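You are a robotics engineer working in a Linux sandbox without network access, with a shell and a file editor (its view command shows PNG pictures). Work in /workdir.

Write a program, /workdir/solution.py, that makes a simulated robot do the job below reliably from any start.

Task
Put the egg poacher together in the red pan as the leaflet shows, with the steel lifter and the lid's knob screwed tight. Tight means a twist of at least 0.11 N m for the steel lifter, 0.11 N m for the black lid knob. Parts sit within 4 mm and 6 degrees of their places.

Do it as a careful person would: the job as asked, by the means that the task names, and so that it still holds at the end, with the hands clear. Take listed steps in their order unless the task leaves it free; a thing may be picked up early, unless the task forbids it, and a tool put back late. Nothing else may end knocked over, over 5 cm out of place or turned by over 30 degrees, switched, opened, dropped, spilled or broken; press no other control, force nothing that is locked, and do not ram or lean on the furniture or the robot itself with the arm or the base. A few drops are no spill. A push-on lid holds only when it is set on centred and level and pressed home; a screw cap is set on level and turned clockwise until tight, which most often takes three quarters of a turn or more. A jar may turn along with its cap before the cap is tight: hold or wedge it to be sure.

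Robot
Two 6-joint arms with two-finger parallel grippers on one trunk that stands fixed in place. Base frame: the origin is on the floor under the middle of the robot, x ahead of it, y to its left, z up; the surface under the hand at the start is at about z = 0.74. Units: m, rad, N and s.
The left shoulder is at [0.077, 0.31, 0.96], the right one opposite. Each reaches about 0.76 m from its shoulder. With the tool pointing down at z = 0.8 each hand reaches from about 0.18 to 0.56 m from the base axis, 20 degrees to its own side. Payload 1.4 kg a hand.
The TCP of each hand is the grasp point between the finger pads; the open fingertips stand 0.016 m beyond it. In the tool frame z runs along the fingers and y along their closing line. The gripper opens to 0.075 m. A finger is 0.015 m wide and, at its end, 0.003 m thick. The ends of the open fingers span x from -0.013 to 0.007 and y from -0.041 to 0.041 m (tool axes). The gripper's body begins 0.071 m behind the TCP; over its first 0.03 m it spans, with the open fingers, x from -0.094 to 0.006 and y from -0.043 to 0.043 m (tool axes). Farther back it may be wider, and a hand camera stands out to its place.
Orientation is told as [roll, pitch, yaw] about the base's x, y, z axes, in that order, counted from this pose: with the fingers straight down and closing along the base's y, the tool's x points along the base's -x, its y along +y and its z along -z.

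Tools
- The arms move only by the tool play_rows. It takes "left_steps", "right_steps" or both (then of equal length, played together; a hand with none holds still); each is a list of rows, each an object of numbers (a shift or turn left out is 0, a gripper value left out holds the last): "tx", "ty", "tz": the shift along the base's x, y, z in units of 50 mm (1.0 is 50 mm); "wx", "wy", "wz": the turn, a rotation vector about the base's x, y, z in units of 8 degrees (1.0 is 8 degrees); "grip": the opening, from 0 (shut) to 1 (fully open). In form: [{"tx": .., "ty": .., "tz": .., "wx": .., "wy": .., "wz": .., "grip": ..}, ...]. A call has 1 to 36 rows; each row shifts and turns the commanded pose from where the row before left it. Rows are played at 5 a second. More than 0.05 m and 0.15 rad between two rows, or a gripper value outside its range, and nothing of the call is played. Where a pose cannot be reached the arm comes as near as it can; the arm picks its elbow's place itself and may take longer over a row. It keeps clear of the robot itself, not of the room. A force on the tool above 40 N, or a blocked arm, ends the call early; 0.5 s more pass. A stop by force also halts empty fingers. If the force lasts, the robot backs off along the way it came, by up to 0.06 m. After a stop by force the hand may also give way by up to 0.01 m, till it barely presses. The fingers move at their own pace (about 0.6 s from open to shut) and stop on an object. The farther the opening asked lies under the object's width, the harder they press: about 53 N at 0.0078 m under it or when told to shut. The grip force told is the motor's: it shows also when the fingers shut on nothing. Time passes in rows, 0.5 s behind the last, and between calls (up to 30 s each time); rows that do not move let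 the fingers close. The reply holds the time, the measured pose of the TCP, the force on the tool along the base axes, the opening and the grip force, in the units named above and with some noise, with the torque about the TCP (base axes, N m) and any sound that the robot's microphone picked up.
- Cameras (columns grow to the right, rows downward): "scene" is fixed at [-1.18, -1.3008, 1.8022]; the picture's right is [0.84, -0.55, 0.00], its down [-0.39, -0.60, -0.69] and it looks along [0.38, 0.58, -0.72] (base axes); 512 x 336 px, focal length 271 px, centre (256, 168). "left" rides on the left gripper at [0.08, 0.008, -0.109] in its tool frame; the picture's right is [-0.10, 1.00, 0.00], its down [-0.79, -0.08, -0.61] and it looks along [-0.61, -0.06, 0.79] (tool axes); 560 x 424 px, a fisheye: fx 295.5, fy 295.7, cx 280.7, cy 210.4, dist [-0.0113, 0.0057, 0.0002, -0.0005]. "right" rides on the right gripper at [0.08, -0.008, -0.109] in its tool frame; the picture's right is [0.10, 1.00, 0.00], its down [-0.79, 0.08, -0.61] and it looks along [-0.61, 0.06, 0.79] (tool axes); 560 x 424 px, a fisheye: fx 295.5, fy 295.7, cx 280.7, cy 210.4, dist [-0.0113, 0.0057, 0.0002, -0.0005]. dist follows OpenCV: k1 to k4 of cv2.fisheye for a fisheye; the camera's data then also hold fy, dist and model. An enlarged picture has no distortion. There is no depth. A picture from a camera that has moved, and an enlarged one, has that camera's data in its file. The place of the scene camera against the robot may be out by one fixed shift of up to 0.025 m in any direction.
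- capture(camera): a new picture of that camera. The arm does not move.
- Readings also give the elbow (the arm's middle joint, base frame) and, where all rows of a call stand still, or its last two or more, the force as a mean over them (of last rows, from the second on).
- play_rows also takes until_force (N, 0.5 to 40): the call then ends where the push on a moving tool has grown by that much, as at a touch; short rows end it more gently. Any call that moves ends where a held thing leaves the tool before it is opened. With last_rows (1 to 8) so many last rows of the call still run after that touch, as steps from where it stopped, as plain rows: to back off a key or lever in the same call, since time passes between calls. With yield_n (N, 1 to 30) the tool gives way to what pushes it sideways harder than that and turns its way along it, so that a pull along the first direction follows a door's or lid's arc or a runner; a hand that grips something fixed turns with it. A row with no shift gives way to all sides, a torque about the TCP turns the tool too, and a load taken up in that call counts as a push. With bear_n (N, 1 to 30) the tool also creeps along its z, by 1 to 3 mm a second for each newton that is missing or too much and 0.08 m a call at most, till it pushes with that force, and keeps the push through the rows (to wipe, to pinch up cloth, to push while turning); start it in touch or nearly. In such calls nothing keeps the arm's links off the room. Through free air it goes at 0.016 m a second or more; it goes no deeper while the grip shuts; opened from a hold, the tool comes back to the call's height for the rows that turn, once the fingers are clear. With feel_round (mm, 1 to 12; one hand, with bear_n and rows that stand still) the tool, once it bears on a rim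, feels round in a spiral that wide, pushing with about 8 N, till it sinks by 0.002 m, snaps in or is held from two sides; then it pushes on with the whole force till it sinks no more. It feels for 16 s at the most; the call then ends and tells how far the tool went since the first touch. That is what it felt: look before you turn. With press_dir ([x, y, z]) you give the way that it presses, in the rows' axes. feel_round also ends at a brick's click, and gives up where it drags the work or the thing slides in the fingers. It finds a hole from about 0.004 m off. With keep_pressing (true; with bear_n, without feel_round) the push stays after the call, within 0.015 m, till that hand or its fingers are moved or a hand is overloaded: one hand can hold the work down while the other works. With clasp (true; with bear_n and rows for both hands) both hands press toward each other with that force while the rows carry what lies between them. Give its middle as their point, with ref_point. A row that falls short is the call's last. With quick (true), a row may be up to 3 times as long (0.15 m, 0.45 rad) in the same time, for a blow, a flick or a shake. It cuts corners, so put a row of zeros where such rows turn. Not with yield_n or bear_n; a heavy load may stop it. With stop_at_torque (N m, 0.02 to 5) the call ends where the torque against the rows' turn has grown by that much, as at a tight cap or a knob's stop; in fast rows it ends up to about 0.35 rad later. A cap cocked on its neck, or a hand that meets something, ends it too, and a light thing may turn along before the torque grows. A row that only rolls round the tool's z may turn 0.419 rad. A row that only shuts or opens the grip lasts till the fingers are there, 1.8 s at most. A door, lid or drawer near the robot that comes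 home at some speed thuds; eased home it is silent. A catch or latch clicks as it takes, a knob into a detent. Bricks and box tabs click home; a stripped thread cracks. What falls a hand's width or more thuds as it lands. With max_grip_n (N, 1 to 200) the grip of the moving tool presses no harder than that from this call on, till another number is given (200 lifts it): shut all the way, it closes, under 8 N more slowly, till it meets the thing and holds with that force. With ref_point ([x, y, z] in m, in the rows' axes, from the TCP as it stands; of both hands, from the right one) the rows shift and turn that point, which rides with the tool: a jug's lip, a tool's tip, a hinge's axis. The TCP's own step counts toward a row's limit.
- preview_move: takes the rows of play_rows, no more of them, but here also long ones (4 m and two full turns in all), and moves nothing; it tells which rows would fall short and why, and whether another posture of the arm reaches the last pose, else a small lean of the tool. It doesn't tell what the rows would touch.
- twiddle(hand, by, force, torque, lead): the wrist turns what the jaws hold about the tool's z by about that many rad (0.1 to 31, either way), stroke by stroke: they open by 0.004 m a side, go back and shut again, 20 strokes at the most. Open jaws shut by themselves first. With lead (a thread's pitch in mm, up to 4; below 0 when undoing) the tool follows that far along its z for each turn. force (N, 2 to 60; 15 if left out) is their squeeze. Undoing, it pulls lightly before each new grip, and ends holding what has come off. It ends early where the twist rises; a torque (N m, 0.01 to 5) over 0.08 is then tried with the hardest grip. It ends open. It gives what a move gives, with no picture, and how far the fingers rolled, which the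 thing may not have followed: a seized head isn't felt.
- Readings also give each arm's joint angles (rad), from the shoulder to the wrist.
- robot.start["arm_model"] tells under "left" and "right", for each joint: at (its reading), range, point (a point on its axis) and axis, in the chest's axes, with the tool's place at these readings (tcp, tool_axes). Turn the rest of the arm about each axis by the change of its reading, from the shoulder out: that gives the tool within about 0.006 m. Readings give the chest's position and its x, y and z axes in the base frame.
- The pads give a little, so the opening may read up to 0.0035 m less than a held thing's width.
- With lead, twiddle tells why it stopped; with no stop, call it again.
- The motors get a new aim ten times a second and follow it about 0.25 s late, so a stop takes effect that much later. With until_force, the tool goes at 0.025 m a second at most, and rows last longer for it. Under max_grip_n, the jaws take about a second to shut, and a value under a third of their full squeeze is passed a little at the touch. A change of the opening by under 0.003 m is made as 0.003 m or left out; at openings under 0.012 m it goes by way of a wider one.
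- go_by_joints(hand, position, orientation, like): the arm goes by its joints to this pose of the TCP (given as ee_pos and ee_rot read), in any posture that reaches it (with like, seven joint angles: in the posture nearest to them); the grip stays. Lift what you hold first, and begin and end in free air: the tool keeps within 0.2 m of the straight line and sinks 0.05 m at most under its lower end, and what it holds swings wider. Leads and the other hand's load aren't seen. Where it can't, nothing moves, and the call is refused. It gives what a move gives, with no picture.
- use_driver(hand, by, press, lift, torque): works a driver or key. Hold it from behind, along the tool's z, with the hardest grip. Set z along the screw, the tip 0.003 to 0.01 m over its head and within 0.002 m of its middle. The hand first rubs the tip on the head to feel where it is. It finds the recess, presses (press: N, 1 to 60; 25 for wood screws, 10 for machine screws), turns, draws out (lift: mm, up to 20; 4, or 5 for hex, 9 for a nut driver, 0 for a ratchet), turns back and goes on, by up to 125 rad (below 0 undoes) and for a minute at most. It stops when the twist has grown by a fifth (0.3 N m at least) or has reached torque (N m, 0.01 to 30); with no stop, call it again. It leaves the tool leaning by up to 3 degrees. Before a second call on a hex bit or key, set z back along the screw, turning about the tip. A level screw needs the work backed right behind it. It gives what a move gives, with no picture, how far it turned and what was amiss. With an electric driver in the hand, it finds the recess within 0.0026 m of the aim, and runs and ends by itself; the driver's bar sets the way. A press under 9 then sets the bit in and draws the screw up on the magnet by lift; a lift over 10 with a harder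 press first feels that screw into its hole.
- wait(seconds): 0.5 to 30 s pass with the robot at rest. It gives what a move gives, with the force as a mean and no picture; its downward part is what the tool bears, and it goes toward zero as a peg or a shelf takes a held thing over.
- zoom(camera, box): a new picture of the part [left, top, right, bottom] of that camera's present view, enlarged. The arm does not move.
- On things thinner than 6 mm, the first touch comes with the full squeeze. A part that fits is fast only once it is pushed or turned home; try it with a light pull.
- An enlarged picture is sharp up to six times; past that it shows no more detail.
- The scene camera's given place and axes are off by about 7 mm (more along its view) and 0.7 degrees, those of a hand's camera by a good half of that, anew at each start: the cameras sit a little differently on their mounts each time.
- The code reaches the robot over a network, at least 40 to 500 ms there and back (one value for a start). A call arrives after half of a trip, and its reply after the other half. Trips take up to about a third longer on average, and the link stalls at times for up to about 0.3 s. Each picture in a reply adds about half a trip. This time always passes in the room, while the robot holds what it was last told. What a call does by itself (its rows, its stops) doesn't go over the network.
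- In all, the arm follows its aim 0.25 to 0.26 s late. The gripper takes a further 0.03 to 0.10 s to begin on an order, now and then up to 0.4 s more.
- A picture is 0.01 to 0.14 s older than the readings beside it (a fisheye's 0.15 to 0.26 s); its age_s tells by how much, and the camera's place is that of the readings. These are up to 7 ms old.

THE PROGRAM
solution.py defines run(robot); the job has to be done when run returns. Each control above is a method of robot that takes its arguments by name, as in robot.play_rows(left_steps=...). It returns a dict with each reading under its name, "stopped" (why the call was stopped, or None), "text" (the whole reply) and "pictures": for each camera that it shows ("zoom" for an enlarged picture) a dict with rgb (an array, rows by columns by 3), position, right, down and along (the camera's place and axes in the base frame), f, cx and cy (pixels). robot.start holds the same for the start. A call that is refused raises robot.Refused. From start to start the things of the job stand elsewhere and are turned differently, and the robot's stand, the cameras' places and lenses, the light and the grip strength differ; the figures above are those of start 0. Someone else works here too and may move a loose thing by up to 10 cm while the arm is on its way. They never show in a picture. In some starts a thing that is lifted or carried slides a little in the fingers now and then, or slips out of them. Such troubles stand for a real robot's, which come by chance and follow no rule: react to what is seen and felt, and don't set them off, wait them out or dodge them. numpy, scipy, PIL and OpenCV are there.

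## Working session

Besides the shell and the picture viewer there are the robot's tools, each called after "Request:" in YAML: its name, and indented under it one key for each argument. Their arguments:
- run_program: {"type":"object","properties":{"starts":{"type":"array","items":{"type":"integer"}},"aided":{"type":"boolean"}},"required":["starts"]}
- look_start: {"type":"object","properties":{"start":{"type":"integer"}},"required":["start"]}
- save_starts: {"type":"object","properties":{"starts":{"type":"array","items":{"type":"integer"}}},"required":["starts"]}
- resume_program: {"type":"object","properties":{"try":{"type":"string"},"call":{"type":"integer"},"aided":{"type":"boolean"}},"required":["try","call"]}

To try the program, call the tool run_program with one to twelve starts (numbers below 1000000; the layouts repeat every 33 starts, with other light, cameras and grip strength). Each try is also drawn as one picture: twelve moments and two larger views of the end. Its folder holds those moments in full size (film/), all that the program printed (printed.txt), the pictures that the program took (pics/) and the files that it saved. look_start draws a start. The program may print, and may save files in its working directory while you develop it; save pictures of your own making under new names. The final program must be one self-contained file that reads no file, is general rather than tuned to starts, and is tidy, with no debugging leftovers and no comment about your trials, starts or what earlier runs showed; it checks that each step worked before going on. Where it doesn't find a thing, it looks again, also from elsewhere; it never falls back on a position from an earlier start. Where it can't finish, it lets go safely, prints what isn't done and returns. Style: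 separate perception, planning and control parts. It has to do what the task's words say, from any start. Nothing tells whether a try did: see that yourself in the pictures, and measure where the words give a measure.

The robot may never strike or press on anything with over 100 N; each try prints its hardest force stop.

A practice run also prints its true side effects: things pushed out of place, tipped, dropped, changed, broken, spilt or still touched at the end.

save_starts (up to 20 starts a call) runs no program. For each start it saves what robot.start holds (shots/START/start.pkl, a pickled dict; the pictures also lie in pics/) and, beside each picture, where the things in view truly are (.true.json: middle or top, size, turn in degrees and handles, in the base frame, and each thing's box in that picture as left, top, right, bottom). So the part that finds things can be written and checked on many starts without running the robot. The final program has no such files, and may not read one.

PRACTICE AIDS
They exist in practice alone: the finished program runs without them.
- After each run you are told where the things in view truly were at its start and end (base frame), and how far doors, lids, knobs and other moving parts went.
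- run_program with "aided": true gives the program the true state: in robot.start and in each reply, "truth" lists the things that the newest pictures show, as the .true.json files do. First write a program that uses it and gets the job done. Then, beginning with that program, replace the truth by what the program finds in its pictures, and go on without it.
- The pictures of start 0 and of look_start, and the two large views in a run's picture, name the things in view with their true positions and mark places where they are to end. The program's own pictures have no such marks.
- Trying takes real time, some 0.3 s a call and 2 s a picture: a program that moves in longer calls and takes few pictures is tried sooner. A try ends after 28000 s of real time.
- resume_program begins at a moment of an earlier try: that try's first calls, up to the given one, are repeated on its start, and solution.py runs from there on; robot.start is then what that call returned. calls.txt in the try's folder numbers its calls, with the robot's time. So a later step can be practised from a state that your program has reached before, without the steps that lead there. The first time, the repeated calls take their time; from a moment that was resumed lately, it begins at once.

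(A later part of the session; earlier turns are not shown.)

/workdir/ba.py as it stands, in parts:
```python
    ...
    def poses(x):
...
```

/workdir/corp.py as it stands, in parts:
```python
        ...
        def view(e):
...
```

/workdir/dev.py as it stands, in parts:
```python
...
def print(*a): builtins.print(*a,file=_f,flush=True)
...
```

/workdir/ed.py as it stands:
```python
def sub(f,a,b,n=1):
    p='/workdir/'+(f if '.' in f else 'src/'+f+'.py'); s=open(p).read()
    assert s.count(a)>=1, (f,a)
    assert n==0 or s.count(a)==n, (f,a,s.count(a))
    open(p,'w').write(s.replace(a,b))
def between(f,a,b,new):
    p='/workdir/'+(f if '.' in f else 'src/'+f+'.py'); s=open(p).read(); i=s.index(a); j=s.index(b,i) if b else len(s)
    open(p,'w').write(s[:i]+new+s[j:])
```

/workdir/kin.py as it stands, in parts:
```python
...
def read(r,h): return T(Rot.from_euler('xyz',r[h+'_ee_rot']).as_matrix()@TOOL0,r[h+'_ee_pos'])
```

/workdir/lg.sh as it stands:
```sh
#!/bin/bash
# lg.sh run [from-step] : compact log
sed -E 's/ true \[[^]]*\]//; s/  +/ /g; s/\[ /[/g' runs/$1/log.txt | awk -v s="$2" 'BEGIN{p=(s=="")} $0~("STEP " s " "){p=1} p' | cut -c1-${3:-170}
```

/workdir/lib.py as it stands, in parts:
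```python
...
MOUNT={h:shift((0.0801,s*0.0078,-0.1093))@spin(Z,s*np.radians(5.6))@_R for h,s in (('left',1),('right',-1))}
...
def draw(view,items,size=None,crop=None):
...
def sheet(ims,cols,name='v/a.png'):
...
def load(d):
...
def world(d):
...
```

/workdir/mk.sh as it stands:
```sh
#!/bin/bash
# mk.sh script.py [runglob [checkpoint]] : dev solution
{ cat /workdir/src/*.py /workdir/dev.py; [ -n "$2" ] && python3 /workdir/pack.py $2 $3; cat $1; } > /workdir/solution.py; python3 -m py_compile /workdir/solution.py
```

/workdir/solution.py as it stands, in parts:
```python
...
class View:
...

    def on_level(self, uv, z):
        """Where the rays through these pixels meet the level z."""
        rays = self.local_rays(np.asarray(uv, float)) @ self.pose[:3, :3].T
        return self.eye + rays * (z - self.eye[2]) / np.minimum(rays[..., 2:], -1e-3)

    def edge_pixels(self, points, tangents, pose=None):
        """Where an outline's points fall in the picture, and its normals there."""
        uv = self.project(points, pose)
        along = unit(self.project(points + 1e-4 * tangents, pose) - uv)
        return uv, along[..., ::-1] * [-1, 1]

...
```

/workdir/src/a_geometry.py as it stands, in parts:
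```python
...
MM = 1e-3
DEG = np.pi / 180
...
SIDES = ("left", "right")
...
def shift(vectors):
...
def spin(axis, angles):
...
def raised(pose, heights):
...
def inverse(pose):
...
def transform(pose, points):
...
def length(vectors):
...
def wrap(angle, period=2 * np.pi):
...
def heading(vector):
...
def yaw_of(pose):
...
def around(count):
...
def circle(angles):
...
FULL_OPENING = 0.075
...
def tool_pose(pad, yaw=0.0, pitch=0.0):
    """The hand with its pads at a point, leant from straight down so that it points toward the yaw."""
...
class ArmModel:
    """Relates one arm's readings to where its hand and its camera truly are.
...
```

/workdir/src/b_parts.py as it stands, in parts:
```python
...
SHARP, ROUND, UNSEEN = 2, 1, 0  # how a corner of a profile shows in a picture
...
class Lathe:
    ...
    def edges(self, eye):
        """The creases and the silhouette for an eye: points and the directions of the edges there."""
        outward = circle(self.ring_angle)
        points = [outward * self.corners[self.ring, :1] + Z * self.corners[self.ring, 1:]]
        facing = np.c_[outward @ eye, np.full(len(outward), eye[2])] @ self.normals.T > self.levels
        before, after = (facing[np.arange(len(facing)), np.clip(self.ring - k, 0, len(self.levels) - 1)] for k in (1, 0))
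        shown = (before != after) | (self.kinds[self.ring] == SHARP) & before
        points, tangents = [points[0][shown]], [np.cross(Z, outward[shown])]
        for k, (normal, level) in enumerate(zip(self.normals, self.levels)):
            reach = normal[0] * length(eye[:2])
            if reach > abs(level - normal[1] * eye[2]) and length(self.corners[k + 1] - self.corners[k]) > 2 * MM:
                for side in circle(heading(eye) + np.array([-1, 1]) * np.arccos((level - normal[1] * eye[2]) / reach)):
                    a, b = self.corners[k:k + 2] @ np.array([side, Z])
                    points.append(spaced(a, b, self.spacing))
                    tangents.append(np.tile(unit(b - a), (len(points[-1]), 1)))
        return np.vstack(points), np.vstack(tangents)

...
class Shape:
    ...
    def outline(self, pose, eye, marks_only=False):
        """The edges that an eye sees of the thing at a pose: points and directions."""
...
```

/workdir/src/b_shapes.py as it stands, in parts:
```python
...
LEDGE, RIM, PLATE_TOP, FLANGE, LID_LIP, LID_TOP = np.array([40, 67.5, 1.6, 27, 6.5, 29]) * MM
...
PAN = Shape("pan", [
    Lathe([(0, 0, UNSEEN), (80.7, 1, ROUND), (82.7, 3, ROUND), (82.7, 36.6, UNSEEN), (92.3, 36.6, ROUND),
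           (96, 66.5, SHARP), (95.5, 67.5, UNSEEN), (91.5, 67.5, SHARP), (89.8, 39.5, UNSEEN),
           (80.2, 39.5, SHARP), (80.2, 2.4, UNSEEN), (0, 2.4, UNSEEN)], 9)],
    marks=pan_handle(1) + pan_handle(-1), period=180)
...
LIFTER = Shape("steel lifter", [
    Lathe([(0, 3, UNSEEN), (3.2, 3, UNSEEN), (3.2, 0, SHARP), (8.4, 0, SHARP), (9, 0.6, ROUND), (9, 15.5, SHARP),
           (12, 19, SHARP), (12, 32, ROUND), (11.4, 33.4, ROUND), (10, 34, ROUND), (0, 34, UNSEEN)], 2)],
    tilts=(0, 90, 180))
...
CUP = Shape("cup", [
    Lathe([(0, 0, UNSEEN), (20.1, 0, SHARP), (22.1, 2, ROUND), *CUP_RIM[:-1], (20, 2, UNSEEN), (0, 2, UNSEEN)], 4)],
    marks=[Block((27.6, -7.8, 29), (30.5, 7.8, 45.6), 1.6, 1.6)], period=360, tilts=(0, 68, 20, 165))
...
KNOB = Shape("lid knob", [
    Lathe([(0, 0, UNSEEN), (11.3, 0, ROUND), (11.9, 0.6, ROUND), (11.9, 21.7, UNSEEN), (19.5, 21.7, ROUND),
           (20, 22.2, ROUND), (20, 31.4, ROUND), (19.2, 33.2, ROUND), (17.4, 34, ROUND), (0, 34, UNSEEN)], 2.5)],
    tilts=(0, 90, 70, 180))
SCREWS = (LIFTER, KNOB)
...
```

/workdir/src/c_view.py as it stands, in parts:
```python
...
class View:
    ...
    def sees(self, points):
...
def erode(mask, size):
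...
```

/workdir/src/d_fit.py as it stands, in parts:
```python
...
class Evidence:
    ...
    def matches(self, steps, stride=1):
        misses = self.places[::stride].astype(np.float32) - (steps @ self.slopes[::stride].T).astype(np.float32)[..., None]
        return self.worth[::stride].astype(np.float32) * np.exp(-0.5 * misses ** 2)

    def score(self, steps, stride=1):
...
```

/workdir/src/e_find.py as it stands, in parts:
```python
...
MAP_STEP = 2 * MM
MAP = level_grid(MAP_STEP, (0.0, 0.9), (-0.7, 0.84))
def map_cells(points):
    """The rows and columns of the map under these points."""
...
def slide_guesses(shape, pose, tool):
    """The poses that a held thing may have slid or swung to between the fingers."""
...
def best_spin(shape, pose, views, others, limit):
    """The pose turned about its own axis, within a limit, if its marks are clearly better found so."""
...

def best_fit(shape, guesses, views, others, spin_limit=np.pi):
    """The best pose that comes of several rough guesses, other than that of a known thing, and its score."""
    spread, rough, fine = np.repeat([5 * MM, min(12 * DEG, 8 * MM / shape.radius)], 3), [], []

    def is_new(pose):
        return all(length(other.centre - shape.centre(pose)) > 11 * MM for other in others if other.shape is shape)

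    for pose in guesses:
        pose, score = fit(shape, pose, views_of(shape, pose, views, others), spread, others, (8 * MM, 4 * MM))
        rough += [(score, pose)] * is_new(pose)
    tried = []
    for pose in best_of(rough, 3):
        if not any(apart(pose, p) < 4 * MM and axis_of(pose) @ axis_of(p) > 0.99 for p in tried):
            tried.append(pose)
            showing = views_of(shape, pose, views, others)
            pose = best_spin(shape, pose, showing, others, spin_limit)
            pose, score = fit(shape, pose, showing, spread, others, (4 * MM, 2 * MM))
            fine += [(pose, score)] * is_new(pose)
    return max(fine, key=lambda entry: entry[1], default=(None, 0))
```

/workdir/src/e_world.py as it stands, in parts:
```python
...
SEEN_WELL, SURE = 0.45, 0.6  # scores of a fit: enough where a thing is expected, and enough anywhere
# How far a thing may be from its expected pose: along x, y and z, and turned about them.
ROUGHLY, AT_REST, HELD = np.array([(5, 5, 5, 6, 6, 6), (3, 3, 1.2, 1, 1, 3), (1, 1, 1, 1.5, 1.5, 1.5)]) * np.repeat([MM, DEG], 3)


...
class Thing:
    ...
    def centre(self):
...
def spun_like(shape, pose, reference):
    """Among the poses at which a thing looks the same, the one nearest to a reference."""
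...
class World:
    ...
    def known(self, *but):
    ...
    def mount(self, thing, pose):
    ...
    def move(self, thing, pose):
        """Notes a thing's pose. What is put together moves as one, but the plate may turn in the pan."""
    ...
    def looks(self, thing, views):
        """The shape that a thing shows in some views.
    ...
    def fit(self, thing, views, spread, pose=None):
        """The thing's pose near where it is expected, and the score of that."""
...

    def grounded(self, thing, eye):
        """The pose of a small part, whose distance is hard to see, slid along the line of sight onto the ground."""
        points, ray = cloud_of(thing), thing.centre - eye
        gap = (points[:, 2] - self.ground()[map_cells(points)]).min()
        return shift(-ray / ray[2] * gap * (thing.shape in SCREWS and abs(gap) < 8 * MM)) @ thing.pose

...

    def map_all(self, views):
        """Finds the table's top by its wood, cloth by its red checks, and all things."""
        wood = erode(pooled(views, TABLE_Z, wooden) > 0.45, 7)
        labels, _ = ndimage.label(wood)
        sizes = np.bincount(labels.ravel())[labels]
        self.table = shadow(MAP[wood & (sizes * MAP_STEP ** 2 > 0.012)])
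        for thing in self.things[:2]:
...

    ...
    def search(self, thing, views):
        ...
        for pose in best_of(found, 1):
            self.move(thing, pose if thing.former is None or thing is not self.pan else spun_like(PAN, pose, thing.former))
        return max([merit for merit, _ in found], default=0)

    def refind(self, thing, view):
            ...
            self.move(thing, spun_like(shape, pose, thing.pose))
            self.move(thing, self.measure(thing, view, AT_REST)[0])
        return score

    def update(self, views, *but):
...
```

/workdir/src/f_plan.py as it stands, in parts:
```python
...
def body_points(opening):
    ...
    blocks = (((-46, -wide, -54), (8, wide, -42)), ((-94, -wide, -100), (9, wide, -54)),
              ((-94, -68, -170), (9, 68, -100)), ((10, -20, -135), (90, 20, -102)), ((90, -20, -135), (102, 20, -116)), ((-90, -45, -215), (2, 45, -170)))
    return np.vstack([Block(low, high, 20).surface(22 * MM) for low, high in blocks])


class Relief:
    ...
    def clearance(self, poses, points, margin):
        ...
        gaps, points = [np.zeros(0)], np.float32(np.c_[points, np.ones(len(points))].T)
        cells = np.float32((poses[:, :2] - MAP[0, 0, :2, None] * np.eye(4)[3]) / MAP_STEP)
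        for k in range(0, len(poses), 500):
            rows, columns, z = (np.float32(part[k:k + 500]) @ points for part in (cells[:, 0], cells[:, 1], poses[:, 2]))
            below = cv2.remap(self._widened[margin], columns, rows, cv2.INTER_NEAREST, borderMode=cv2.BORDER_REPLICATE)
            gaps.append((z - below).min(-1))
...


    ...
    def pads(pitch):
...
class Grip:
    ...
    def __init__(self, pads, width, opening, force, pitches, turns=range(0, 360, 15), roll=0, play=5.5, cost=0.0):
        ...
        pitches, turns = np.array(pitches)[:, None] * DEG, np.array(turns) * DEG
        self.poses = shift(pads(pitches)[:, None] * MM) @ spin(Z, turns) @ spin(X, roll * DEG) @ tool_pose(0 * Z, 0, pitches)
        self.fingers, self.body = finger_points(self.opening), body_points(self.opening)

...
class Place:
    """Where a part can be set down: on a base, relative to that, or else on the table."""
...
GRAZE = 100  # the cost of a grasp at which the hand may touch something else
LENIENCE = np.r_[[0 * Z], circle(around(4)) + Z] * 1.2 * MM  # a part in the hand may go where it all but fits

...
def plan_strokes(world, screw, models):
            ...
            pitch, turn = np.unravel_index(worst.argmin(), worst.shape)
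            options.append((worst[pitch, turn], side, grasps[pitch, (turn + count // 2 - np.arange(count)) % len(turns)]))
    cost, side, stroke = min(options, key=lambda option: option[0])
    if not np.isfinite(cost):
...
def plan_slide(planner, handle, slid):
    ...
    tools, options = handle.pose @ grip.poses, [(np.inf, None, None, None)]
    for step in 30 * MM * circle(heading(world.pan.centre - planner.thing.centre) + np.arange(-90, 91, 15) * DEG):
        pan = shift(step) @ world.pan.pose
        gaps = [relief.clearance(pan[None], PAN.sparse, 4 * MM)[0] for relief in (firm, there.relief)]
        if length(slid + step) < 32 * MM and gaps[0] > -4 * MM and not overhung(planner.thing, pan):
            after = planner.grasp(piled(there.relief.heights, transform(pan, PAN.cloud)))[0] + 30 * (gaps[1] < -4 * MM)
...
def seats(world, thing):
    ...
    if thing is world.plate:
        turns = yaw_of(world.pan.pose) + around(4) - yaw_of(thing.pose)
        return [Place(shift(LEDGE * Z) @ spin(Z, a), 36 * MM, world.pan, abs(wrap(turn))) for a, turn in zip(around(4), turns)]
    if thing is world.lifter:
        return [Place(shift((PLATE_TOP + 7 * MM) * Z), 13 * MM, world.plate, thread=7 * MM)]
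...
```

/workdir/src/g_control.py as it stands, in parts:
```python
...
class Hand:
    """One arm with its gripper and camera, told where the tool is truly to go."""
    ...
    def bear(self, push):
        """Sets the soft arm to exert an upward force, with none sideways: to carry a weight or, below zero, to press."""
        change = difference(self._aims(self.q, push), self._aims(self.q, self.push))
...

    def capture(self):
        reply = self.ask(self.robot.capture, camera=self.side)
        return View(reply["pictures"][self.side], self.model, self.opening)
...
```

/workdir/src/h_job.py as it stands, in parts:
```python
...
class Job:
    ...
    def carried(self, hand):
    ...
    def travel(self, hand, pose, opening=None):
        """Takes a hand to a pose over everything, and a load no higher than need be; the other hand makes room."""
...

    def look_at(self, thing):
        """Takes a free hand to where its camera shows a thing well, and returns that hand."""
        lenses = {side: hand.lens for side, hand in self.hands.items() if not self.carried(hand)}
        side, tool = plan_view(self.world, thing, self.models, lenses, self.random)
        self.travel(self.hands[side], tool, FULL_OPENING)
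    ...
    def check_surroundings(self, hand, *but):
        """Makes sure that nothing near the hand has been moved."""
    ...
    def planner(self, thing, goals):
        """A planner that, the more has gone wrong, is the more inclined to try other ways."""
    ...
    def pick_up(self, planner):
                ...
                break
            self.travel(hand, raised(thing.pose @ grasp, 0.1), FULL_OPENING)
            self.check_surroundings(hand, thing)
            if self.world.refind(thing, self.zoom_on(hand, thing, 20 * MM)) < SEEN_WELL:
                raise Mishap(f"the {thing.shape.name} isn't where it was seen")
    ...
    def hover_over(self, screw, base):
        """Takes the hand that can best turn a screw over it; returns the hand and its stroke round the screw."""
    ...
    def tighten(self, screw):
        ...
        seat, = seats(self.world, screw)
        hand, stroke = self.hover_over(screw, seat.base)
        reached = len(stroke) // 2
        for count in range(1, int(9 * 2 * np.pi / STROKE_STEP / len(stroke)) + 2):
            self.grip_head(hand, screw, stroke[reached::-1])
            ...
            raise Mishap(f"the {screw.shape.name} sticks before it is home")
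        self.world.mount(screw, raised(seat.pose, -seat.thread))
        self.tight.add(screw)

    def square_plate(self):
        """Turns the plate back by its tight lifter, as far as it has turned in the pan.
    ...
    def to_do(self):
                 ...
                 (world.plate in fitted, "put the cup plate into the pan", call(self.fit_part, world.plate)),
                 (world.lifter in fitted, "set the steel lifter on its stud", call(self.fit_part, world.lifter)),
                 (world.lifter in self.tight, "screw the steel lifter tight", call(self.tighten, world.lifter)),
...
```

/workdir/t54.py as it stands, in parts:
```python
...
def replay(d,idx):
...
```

```bash
cd /workdir && export OMP_NUM_THREADS=1 OPENBLAS_NUM_THREADS=1 && cat > /tmp/e1.py <<'EOF'
from ed import *
between('e_world','    def grounded(self','    def map_all(', '''    def grounded(self, shape, pose, eye):
        """The pose of a screw, whose distance is hard to see, slid along the line of sight onto the ground.

        One that lies well above the ground stays there, as it may lie on something else.
        """
        points, ray, ground = transform(pose, shape.cloud), shape.centre(pose) - eye, self.ground()
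        gap, surely = ((points[:, 2] - level[map_cells(points)]).min()
                       for level in (ground, cv2.erode(ground, np.ones((7, 7)))))
        gap = gap if abs(gap) < 8 * MM else min(surely, 0)
        return shift(-ray / ray[2] * gap) @ pose if shape in SCREWS else pose

    def measure(self, thing, view, spread):
        """A thing's pose in one picture and its score: the expected pose refined, unless another is clearly better."""
        shape, others = self.looks(thing, [view]), self.known(thing)
        expected = self.grounded(thing.shape, thing.pose, view.eye) if spread is AT_REST else thing.pose
        pose, score = self.fit(thing, [view], spread, expected)
        limit = 0 if spread is HELD else np.pi if thing.shape is CUP else 45 * DEG
        guesses = [best_spin(shape, expected, [view], others, limit)]
        if spread is HELD and score < SURE:
            guesses = slide_guesses(thing.shape, thing.pose, view.tool)
        other, rival = best_fit(shape, guesses, [view], others, limit)
        if rival > score + 0.03 + 8 / (len(shape.outline(pose, view.eye)[0]) + 1):
            other = spun_like(thing.shape, other, thing.pose)
            return self.grounded(thing.shape, other, view.eye) if spread is AT_REST else other, rival
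        return pose, score

''')
sub('e_find','''def best_fit(shape, guesses, views, others, spin_limit=np.pi):
    """The best pose that comes of several rough guesses, other than that of a known thing, and its score."""
    spread, rough, fine = np.repeat([5 * MM, min(12 * DEG, 8 * MM / shape.radius)], 3), [], []

    def is_new(pose):
        return all(length(other.centre - shape.centre(pose)) > 11 * MM for other in others if other.shape is shape)

''','''def is_new(shape, pose, others):
    """Whether a pose is not just that of another, known thing of the same shape."""
    return all(length(other.centre - shape.centre(pose)) > 11 * MM for other in others if other.shape is shape)


def best_fit(shape, guesses, views, others, spin_limit=np.pi):
    """The best pose that comes of several rough guesses, other than that of a known thing, and its score."""
    spread, rough, fine = np.repeat([5 * MM, min(12 * DEG, 8 * MM / shape.radius)], 3), [], []
''')
sub('e_find','is_new(pose)\n','is_new(shape, pose, others)\n',2)
sub('e_world','''            self.move(thing, self.measure(thing, view, AT_REST)[0])
        return score
''','''            self.move(thing, self.measure(thing, view, AT_REST)[0])
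        return score if is_new(shape, thing.pose, self.known(thing)) else 0
''')
sub('h_job','''    def look_at(self, thing):
        """Takes a free hand to where its camera shows a thing well, and returns that hand."""
        lenses = {side: hand.lens for side, hand in self.hands.items() if not self.carried(hand)}
''','''    def look_at(self, thing, sides=SIDES):
        """Takes a free hand to where its camera shows a thing well, and returns that hand."""
        lenses = {side: self.hands[side].lens for side in sides if not self.carried(self.hands[side])}
''')
sub('h_job','''            self.travel(hand, raised(thing.pose @ grasp, 0.1), FULL_OPENING)
            self.check_surroundings(hand, thing)
''','''            above = raised(thing.pose @ grasp, 0.1)
            if thing.shape.large or hand.would_show(above, thing.centre, thing.shape.radius + 5 * MM):
                self.travel(hand, above, FULL_OPENING)
            else:
                self.look_at(thing, [side])
            self.check_surroundings(hand, thing)
''')
sub('g_control','''    def capture(self):
''','''    def would_show(self, pose, centre, radius):
        """Whether the camera has the whole of a ball in sight with the tool at a pose."""
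        points = centre + radius * np.r_[circle(around(8)), [Z, -Z]]
        return self.lens.sees(transform(self.lens.tool @ inverse(pose), points)).all()

    def capture(self):
''')
sub('h_job','''        hand, stroke = self.hover_over(screw, seat.base)
        reached = len(stroke) // 2
''','''        hand, stroke = self.hover_over(screw, seat.base)
        reached, pan = len(stroke) // 2, self.world.pan.centre
''')
sub('h_job','''        self.world.mount(screw, raised(seat.pose, -seat.thread))
        self.tight.add(screw)
''','''        self.world.mount(screw, raised(seat.pose, -seat.thread))
        self.slid += self.world.pan.centre - pan
        self.tight.add(screw)
''')
sub('f_plan','''    for step in 30 * MM * circle(heading(world.pan.centre - planner.thing.centre) + np.arange(-90, 91, 15) * DEG):
        pan = shift(step) @ world.pan.pose
''','''    for way in circle(heading(world.pan.centre - planner.thing.centre) + np.arange(-90, 91, 15) * DEG):
        step = way * (30 if length(slid + 30 * MM * way) < SLIDE_ALLOWED else 20) * MM
        pan = shift(step) @ world.pan.pose
''')
sub('f_plan','if length(slid + step) < 32 * MM and','if length(slid + step) < SLIDE_ALLOWED and')
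sub('f_plan','''LENIENCE = ''','''SLIDE_ALLOWED = 37 * MM  # how far the pan may get from where it stood
LENIENCE = ''')
EOF
PYTHONPATH=. python3 /tmp/e1.py && cat > t77.py <<'EOF'
from t54 import *
import lib
for d,idx in (('040_start74',(46,48,49)),):
  for W,th,v,e in replay(d,idx):
    print(e['tag'],'before',th.centre.round(3),'logged',LIFTER.centre(e['items'][0][1]).round(3))
    p,s=W.measure(th,v,AT_REST); print('   now',LIFTER.centre(p).round(3),round(s,2),[ (np.round(x['centre'],3)) for x in e['truth']['steel lifter']])
# how pitch affects sight
m=ArmModel('left',MOUNT['left'])
W,th,v,e=next(replay('040_start74',[2]))if 0 else (None,)*4
V,models,L=load('runs/040_start74'); lens=V[-1]
class H: pass
h=H(); h.lens=lens
for shape in (LIFTER,KNOB,CUP):
    print(shape.name,[p for p in range(-55,56,5) if Hand.would_show(h,raised(tool_pose(np.array([.4,0,.76]),0,p*DEG),.1),np.array([.4,0,.76]),shape.radius+5*MM)])
EOF
python3 t77.py
```

```text
fit steel lifter before [0.48 0.29 0.75] logged [0.48 0.29 0.75]
   now [0.46 0.3  0.77] 0.54 [array([0.48, 0.29, 0.76])]
fit steel lifter before [0.48 0.29 0.75] logged [0.48 0.29 0.74]
   now [0.48 0.3  0.77] 0.26 [array([0.48, 0.29, 0.76])]
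fit steel lifter before [0.47 0.29 0.74] logged [0.47 0.29 0.75]
   now [0.46 0.29 0.76] 0.73 [array([0.47, 0.29, 0.76])]
steel lifter [-55, -50, -45, -40, -35, -30, -25, -20, -15, -10, -5, 0, 5, 10, 15, 20, 25, 30, 35, 40]
lid knob [-55, -50, -45, -40, -35, -30, -25, -20, -15, -10, -5, 0, 5, 10, 15, 20, 25, 30, 35]
cup [-55, -50, -45, -40, -35, -30, -25, -20, -15, -10, -5, 0, 5, 10, 15, 20, 25]
```

```bash
cd /workdir && export OMP_NUM_THREADS=1 OPENBLAS_NUM_THREADS=1 && ./lg.sh 040_start74 | grep -E "#4[3-9] |#5[0-2] |PICK steel|picked" | head -20; cat > t77.py <<'EOF'
from t54 import *
np.set_printoptions(precision=3)
ims=[]
for d,idx in (('040_start74',(46,48,49)),):
  for W,th,v,e in replay(d,idx):
    print(e['tag'],'before',th.centre.round(3),'logged',LIFTER.centre(e['items'][0][1]).round(3),'eye',v.eye, 'boards',[b.pose is not None for b in W.boards],W.ground()[map_cells(th.centre)])
    p,s=W.measure(th,v,AT_REST); print('   now',LIFTER.centre(p).round(3),round(s,2),[ (np.round(x['centre'],3)) for x in e['truth']['steel lifter']])
    ims+=[draw(v,[],420),draw(v,[(LIFTER,p)],420)]
sheet(ims[0::2]+ims[1::2],3)
EOF
python3 t77.py
```

```text
 picked left grip0 pitch 10 w 0.0042 F [0.3 0. -1.2] q [0.34 0.76 1.44 0.75 0.04 0.39]
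[84 167s] PICK steel lifter [0.424, 0.217, 0.751] y-102 t81 cost 34.7
 picked left grip0 pitch -85 w 0.0223 F [-1.1 -0.6 0.1] q [-0.11 0.44 2.22 0.22 0.06 -1.57]
 #44 held steel lifter s0.76 moved [-1.2 1.2 -0.7 -0. -0. 0.1] y52.1 t90.0 y-127 t90 err [-3.3 3.5 0. ]
[121 225s] PICK steel lifter [0.474, 0.294, 0.762] y52 t90 cost 18.5
 #46 fit steel lifter s0.56 moved [-0.2 0.2 0.2 -0.1 -0.1 0.1] y0.3 t113.2 y-13 t81 err [1.7 -3.4 -12. ]
 #47 refind steel lifter s0.57 [0.482, 0.29, 0.75] y0 t113 y-13 t81 err [1.7 -3.4 -12. ]
 #48 fit steel lifter s0.52 LOOSE 0.14 moved [1.1 -0.1 -15.3 19.3 17.7 -4.3] y55.0 t87.3 y-13 t81 err [2.6 -1.5 -19.8]
 #49 held steel lifter s0.55 LOOSE 0.01 moved [-5.1 5.2 8.8 -2.8 -4.3 9.5] y53.7 t91.2 y-123 t90 err [-0.9 5.9 -14.3]
 picked left grip1 pitch -116 w 0.0168 F [2.9 -1.7 8.1] q [-0.22 1.4 0.56 1.52 -0.34 0.3 ]
 #51 held steel lifter s0.71 LOOSE 0.50 moved [-0.4 -0.1 9.7 0.1 0.1 -0.4] y59.7 t87.7 y-131 t86 err [-4.9 3.3 -3.8]
[164 287s] PICK steel lifter [0.41, 0.34, 0.762] y36 t90 cost 19.3
 picked left grip0 pitch 55 w 0.0225 F [0.2 -0.4 -0.6] q [0.45 0.51 2.2 0.35 0.41 -1.72]
[202 349s] PICK steel lifter [0.488, 0.298, 0.767] y-31 t0 cost 0.3
 picked left grip0 pitch 14 w 0.0225 F [-1.1 -0.1 -0.4] q [-0.01 0.71 1.62 0.55 0. 0.09]
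 picked left grip0 pitch -5 w 0.0151 F [-0.2 0. -0.3] q [-1.03 0.45 1.95 0.74 -0.08 1.53]
 picked left grip0 pitch 31 w 0.0153 F [1.2 -0.2 -1.1] q [-0.06 -0.11 2.61 0.12 -0.03 0.01]
 picked left grip0 pitch 35 w 0.0153 F [1. 0.7 -1.3] q [0.3 -0.16 2.69 0.29 -0.57 -0.99]
 picked left grip0 pitch 6 w 0.0153 F [-0.8 1. 0.3] q [-1.27 0.88 1.19 0.84 -0.34 0.08]
 picked left grip0 pitch -6 w 0.0151 F [0.2 0.8 -0.3] q [-0.21 0.43 1.99 0.75 0.07 -1.25]
fit steel lifter before [0.482 0.289 0.75 ] logged [0.482 0.29  0.75 ] eye [0.363 0.387 0.874] boards [True, True] 0.75
   now [0.464 0.305 0.765] 0.54 [array([0.48 , 0.293, 0.762])]
fit steel lifter before [0.482 0.29  0.75 ] logged [0.483 0.292 0.742] eye [0.433 0.32  0.923] boards [True, True] 0.75
   now [0.476 0.296 0.767] 0.26 [array([0.48 , 0.293, 0.762])]
fit steel lifter before [0.474 0.291 0.74 ] logged [0.467 0.294 0.748] eye [0.443 0.278 0.9  ] boards [True, True] 0.75
   now [0.464 0.292 0.761] 0.73 [array([0.468, 0.288, 0.762])]
```

View /workdir/v/a.png

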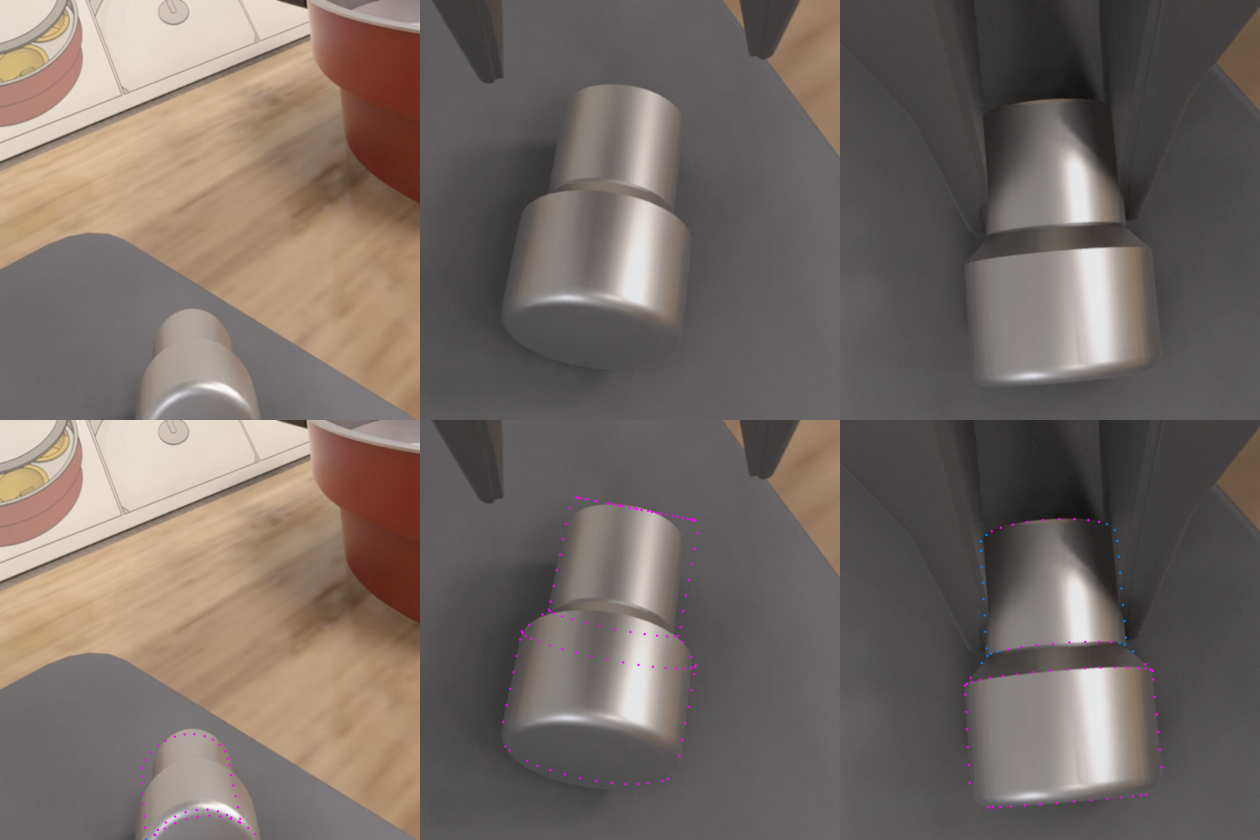

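```bash
cd /workdir && export OMP_NUM_THREADS=1 OPENBLAS_NUM_THREADS=1 && (timeout 500 python3 t71.py src > /tmp/o71.txt 2>&1 &) ; awk 'length>120{print FILENAME":"FNR": "length}' src/*.py; python3 -m pyflakes --version; sed -n 1,12p src/c_view.py; sleep 5; grep -n "#" src/*.py | grep -v "^src/[a-z_]*.py:[0-9]*:# [=-]" | cut -c1-200
```

```text
src/b_parts.py:46: 121
src/d_fit.py:74: 123
src/e_world.py:8: 129
src/e_world.py:213: 123
src/e_world.py:228: 121
src/f_plan.py:21: 154
src/f_plan.py:40: 121
src/f_plan.py:124: 125
src/f_plan.py:325: 122
src/f_plan.py:365: 127
src/g_control.py:132: 121


# ======================================================================================
# Perception
# ======================================================================================

def sample(image, uv):
    """Bilinear samples of an image at an array of pixel positions."""
    flat = np.asarray(uv, np.float32).reshape(-1, 2)
    padded = np.zeros((len(flat) // 1024 * 1024 + 1024, 2), np.float32)
    padded[:len(flat)] = flat
    values = cv2.remap(image, padded.reshape(-1, 1024, 2), None, cv2.INTER_LINEAR)
src/a_geometry.py:25:# Geometry
src/a_geometry.py:142:STIFFNESS = np.array([80, 80, 80, 20, 10, 10])  # of the joints, in N m a radian
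src/a_geometry.py:144:PAD = np.array([0.3, 0, 11]) * MM  # the middle of the fingers' ends, in the tool frame
src/a_geometry.py:202:    SAG = np.array([0, 0, 0, 0.018, 0, 0])  # how far the wrist droops under the hand held level
src/b_parts.py:3:# A finger's sections along the tool's z, in mm: z, its two edges in x, and its thickness.
src/b_parts.py:20:SHARP, ROUND, UNSEEN = 2, 1, 0  # how a corner of a profile shows in a picture
src/b_shapes.py:12:CUP_SEATS = shift(HOLES + (PLATE_TOP - FLANGE) * Z) @ spin(Z, heading(HOLES))  # on the plate, with the tabs outward
src/c_view.py:4:# Perception
src/e_world.py:5:SEEN_WELL, SURE = 0.45, 0.6  # scores of a fit: enough where a thing is expected, and enough anywhere
src/e_world.py:7:# How far a thing may be from its expected pose: along x, y and z, and turned about them.
src/e_world.py:14:    pose: np.ndarray = None  # None while it isn't found
src/e_world.py:15:    former: np.ndarray = None  # where it was before it got lost
src/e_world.py:16:    candidates: list = field(default_factory=list)  # poses that need a closer look
src/e_world.py:55:        self.assembly = {self.pan: np.eye(4)}  # what is put together so far, with its pose in the pan's frame
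src/e_world.py:210:        sure = SURE + (0.3 if thing.shape is CUP and thing.former is not None else 0.15)  # a fallen cup leans anyhow
src/e_world.py:228:            pose, score = (other, rival) if rival > SURE else (pose, 0 if shape is CUP else score)  # a cup shows clearly
src/f_plan.py:4:# Planning
src/f_plan.py:199:    hover: float = 15 * MM  # how far above it the part is still free of everything
src/f_plan.py:202:    fall: float = 0.0  # how far above it the part is let go
src/f_plan.py:203:    thread: float = 0.0  # how far down the part is screwed from there
src/f_plan.py:214:HOP = 8  # the cost of picking a part up once more
src/f_plan.py:215:GRAZE = 100  # the cost of a grasp at which the hand may touch something else
src/f_plan.py:216:SLIDE_ALLOWED = 37 * MM  # how far the pan may get from where it stood
src/f_plan.py:217:LENIENCE = np.r_[[0 * Z], circle(around(4)) + Z] * 1.2 * MM  # a part in the hand may go where it all but fits
src/g_control.py:4:# Control
src/g_control.py:20:        self.push = 0.0  # the upward force that the arm is set to exert
src/h_job.py:4:# The job
src/h_job.py:7:# Poses of the left hand, mirrored for the right: the pads' place, and yaw and pitch in degrees.
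src/h_job.py:13:DESCENT = np.array([HOVER, 14 * MM, 1 * MM])  # the heights at which the hand rests on its way to a grasp
src/h_job.py:14:PRESS = 10  # N, keeps the plate or the lid from turning along with its screw
src/h_job.py:15:TWIST = 0.18  # N m, well above the 0.11 N m that count as tight
src/h_job.py:16:MISHAPS_ALLOWED = 10  # in a row
src/h_job.py:17:ATTEMPTS_ALLOWED = 60  # at all steps together
src/h_job.py:30:    held: np.ndarray  # the thing's pose in the tool frame
src/h_job.py:41:        self.active = self.hands["left"]  # the hand that is out over the table, and has to make room for the other
src/h_job.py:42:        self.misfits = collections.Counter()  # how often each part has been seen to sit badly
src/h_job.py:53:    # ---- Moving and looking ----------------------------------------------------------
src/h_job.py:140:    # ---- Picking up and setting down -------------------------------------------------
src/h_job.py:166:        self.load = Load(hand, grip, thing, shift(-thing.shape.centre(held) * Y) @ held)  # the fingers centre it
src/h_job.py:187:        if self.load.grip is GRIPS[CUP][0]:  # the tab lies midway between the fingers, which also tells the turn
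src/h_job.py:318:        world.assembly.pop(world.lid, None)  # it has to be seen to sit well again
src/h_job.py:340:    # ---- Screwing --------------------------------------------------------------------
src/h_job.py:423:    # ---- The steps -------------------------------------------------------------------
src/h_job.py:502:                        del world.assembly[screw]  # its thread hasn't taken, so it may have come off
src/h_job.py:539:            except (Mishap, ValueError, cv2.error) as mishap:  # the latter two come of a useless picture
python3.13: No module named pyflakes
```

```bash
cd /workdir && cat > /tmp/e2.py <<'EOF'
from ed import *
between('b_parts','''        outward = circle(self.ring_angle)
''','''        for k, (normal, level) in enumerate(''','''        outward = circle(self.ring_angle)
        rings = outward * self.corners[self.ring, :1] + Z * self.corners[self.ring, 1:]
        facing = np.c_[outward @ eye, np.full(len(outward), eye[2])] @ self.normals.T > self.levels
        faces = np.clip([self.ring - 1, self.ring], 0, len(self.levels) - 1)
        before, after = facing[np.arange(len(facing)), faces]
        shown = (before != after) | (self.kinds[self.ring] == SHARP) & before
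        points, tangents = [rings[shown]], [np.cross(Z, outward[shown])]
''')
sub('d_fit','''        misses = self.places[::stride].astype(np.float32) - (steps @ self.slopes[::stride].T).astype(np.float32)[..., None]
        return self.worth[::stride].astype(np.float32) * np.exp(-0.5 * misses ** 2)
''','''        misses = np.float32(self.places[::stride]) - np.float32(steps @ self.slopes[::stride].T)[..., None]
        return np.float32(self.worth[::stride]) * np.exp(-0.5 * misses ** 2)
''')
sub('e_world','''ROUGHLY, AT_REST, HELD = np.array([(5, 5, 5, 6, 6, 6), (3, 3, 1.2, 1, 1, 3), (1, 1, 1, 1.5, 1.5, 1.5)]) * np.repeat([MM, DEG], 3)
''','''ROUGHLY = np.repeat([5 * MM, 6 * DEG], 3)
AT_REST = np.array([3 * MM, 3 * MM, 1.2 * MM, 1 * DEG, 1 * DEG, 3 * DEG])
HELD = np.repeat([1 * MM, 1.5 * DEG], 3)
''')
sub('e_world','''            self.move(thing, pose if thing.former is None or thing is not self.pan else spun_like(PAN, pose, thing.former))
''','''            keeps_turn = thing is self.pan and thing.former is not None
            self.move(thing, spun_like(PAN, pose, thing.former) if keeps_turn else pose)
''')
sub('e_world','''            pose, score = (other, rival) if rival > SURE else (pose, 0 if shape is CUP else score)  # a cup shows clearly
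''','''            if rival > SURE:
                pose, score = other, rival
            elif shape is CUP:
                return 0  # a cup that is there shows clearly
''')
sub('f_plan','''              ((-94, -68, -170), (9, 68, -100)), ((10, -20, -135), (90, 20, -102)), ((90, -20, -135), (102, 20, -116)), ((-90, -45, -215), (2, 45, -170)))
''','''              ((-94, -68, -170), (9, 68, -100)), ((10, -20, -135), (90, 20, -102)),
              ((90, -20, -135), (102, 20, -116)), ((-90, -45, -215), (2, 45, -170)))
''')
sub('f_plan','''        cells = np.float32((poses[:, :2] - MAP[0, 0, :2, None] * np.eye(4)[3]) / MAP_STEP)
        for k in range(0, len(poses), 500):
            rows, columns, z = (np.float32(part[k:k + 500]) @ points for part in (cells[:, 0], cells[:, 1], poses[:, 2]))
''','''        cells = (poses[:, :2] - MAP[0, 0, :2, None] * np.eye(4)[3]) / MAP_STEP
        to_map = np.float32([cells[:, 0], cells[:, 1], poses[:, 2]])
        for k in range(0, len(poses), 500):
            rows, columns, z = (part @ points for part in to_map[:, k:k + 500])
''')
sub('f_plan','''        self.poses = shift(pads(pitches)[:, None] * MM) @ spin(Z, turns) @ spin(X, roll * DEG) @ tool_pose(0 * Z, 0, pitches)
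''','''        leant = spin(X, roll * DEG) @ tool_pose(0 * Z, 0, pitches)
        self.poses = shift(pads(pitches)[:, None] * MM) @ spin(Z, turns) @ leant
''')
sub('f_plan','''            options.append((worst[pitch, turn], side, grasps[pitch, (turn + count // 2 - np.arange(count)) % len(turns)]))
''','''            clockwise = (turn + count // 2 - np.arange(count)) % len(turns)
            options.append((worst[pitch, turn], side, grasps[pitch, clockwise]))
''')
sub('f_plan','''        turns = yaw_of(world.pan.pose) + around(4) - yaw_of(thing.pose)
        return [Place(shift(LEDGE * Z) @ spin(Z, a), 36 * MM, world.pan, abs(wrap(turn))) for a, turn in zip(around(4), turns)]
''','''        skew = yaw_of(world.pan.pose) - yaw_of(thing.pose)
        return [Place(shift(LEDGE * Z) @ spin(Z, a), 36 * MM, world.pan, abs(wrap(skew + a))) for a in around(4)]
''')
sub('g_control','''"""Sets the soft arm to exert an upward force, with none sideways: to carry a weight or, below zero, to press."""''','''"""Sets the soft arm to exert a purely upward force: to carry a weight or, below zero, to press."""''')
EOF
PYTHONPATH=. python3 /tmp/e2.py; awk 'length>120{print FILENAME":"FNR": "length}' src/*.py; cat src/*.py > /tmp/all.py; python3 - <<'EOF'
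import ast,re,collections
s=open('/tmp/all.py').read(); t=ast.parse(s)
defs=set()
for n in ast.walk(t):
    if isinstance(n,(ast.FunctionDef,ast.ClassDef)): defs.add(n.name)
for n in t.body:
    if isinstance(n,ast.Assign):
        for x in ast.walk(n):
            if isinstance(x,ast.Name) and isinstance(x.ctx,ast.Store): defs.add(x.id)
    if isinstance(n,(ast.Import,ast.ImportFrom)):
        for a in n.names: defs.add(a.name)
for n in ast.walk(t):
    if isinstance(n,ast.Attribute) and isinstance(n.ctx,ast.Store): defs.add(n.attr)
print([d for d in defs if len(re.findall(r'\b'+d+r'\b',s))<2])
# unused locals / args
for f in ast.walk(t):
    if isinstance(f,ast.FunctionDef):
        st={x.id for x in ast.walk(f) if isinstance(x,ast.Name) and isinstance(x.ctx,ast.Store)}|{a.arg for a in f.args.args}
        ld={x.id for x in ast.walk(f) if isinstance(x,ast.Name) and isinstance(x.ctx,ast.Load)}
        u=st-ld-{'_','self'}
        if u: print(f.name,u)
print(len(s.split('\n')))
EOF
cat /tmp/o71.txt
```

```text
['numpy', 'on_level']
edges {'eye'}
2441
```

```bash
cd /workdir && export OMP_NUM_THREADS=1 OPENBLAS_NUM_THREADS=1 && cat > /tmp/e3.py <<'EOF'
from ed import *
between('c_view','    def on_level(','    def edge_pixels(','')
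EOF
PYTHONPATH=. python3 /tmp/e3.py; sleep 120; cat /tmp/o71.txt; sed -n 1,30p t63.py; ./mk.sh e/full.py && python3 -c "import runpy; runpy.run_path('solution.py')"
```

```text
src 151 156 0.9s [('035_start44', 47), ('035_start44', 47), ('036_start26', 23), ('036_start26', 23), ('036_start46', 40)]
from lib import *
# regression: scores of logged cup fits
for d in sorted(glob.glob('runs/03[2568]_*')):
    L=pickle.load(open(d+'/log.pkl','rb')); cal=[e for e in L if e['tag']=='cal']
    if not cal: continue
    cal=cal[-1]; models={s:ArmModel(s,*cal['models'][s]) for s in SIDES}; R={}
    es=[e for e in L if e['tag']=='fit cup']
    if d[5:8]=='038': es=es[:6]
    for e in es[::2]:
        v=View(dec(e['pic']),models[e['side']],e['opening']);v.place(models[e['side']],e['pose'])
        W=World()
        for t,p in zip(W.things,e['world']): t.pose=p
        th=W.things[e['thing']]; th.pose=e['items'][0][1]; held=np.allclose(e['spread'],HELD)
        p,s=W.fit(th,[v],HELD if held else AT_REST)
        R.setdefault(('held' if held else 'rest')+('L' if tilt(th.pose)>.5 else ''),[]).append((s,length(place_of(p)-place_of(th.pose))/MM))
    print(d[-11:],{k:(len(x),round(min(x)[0],2),round(np.median([a for a,b in x]),2),round(max(b for a,b in x),1)) for k,x in sorted(R.items())},flush=True)
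```

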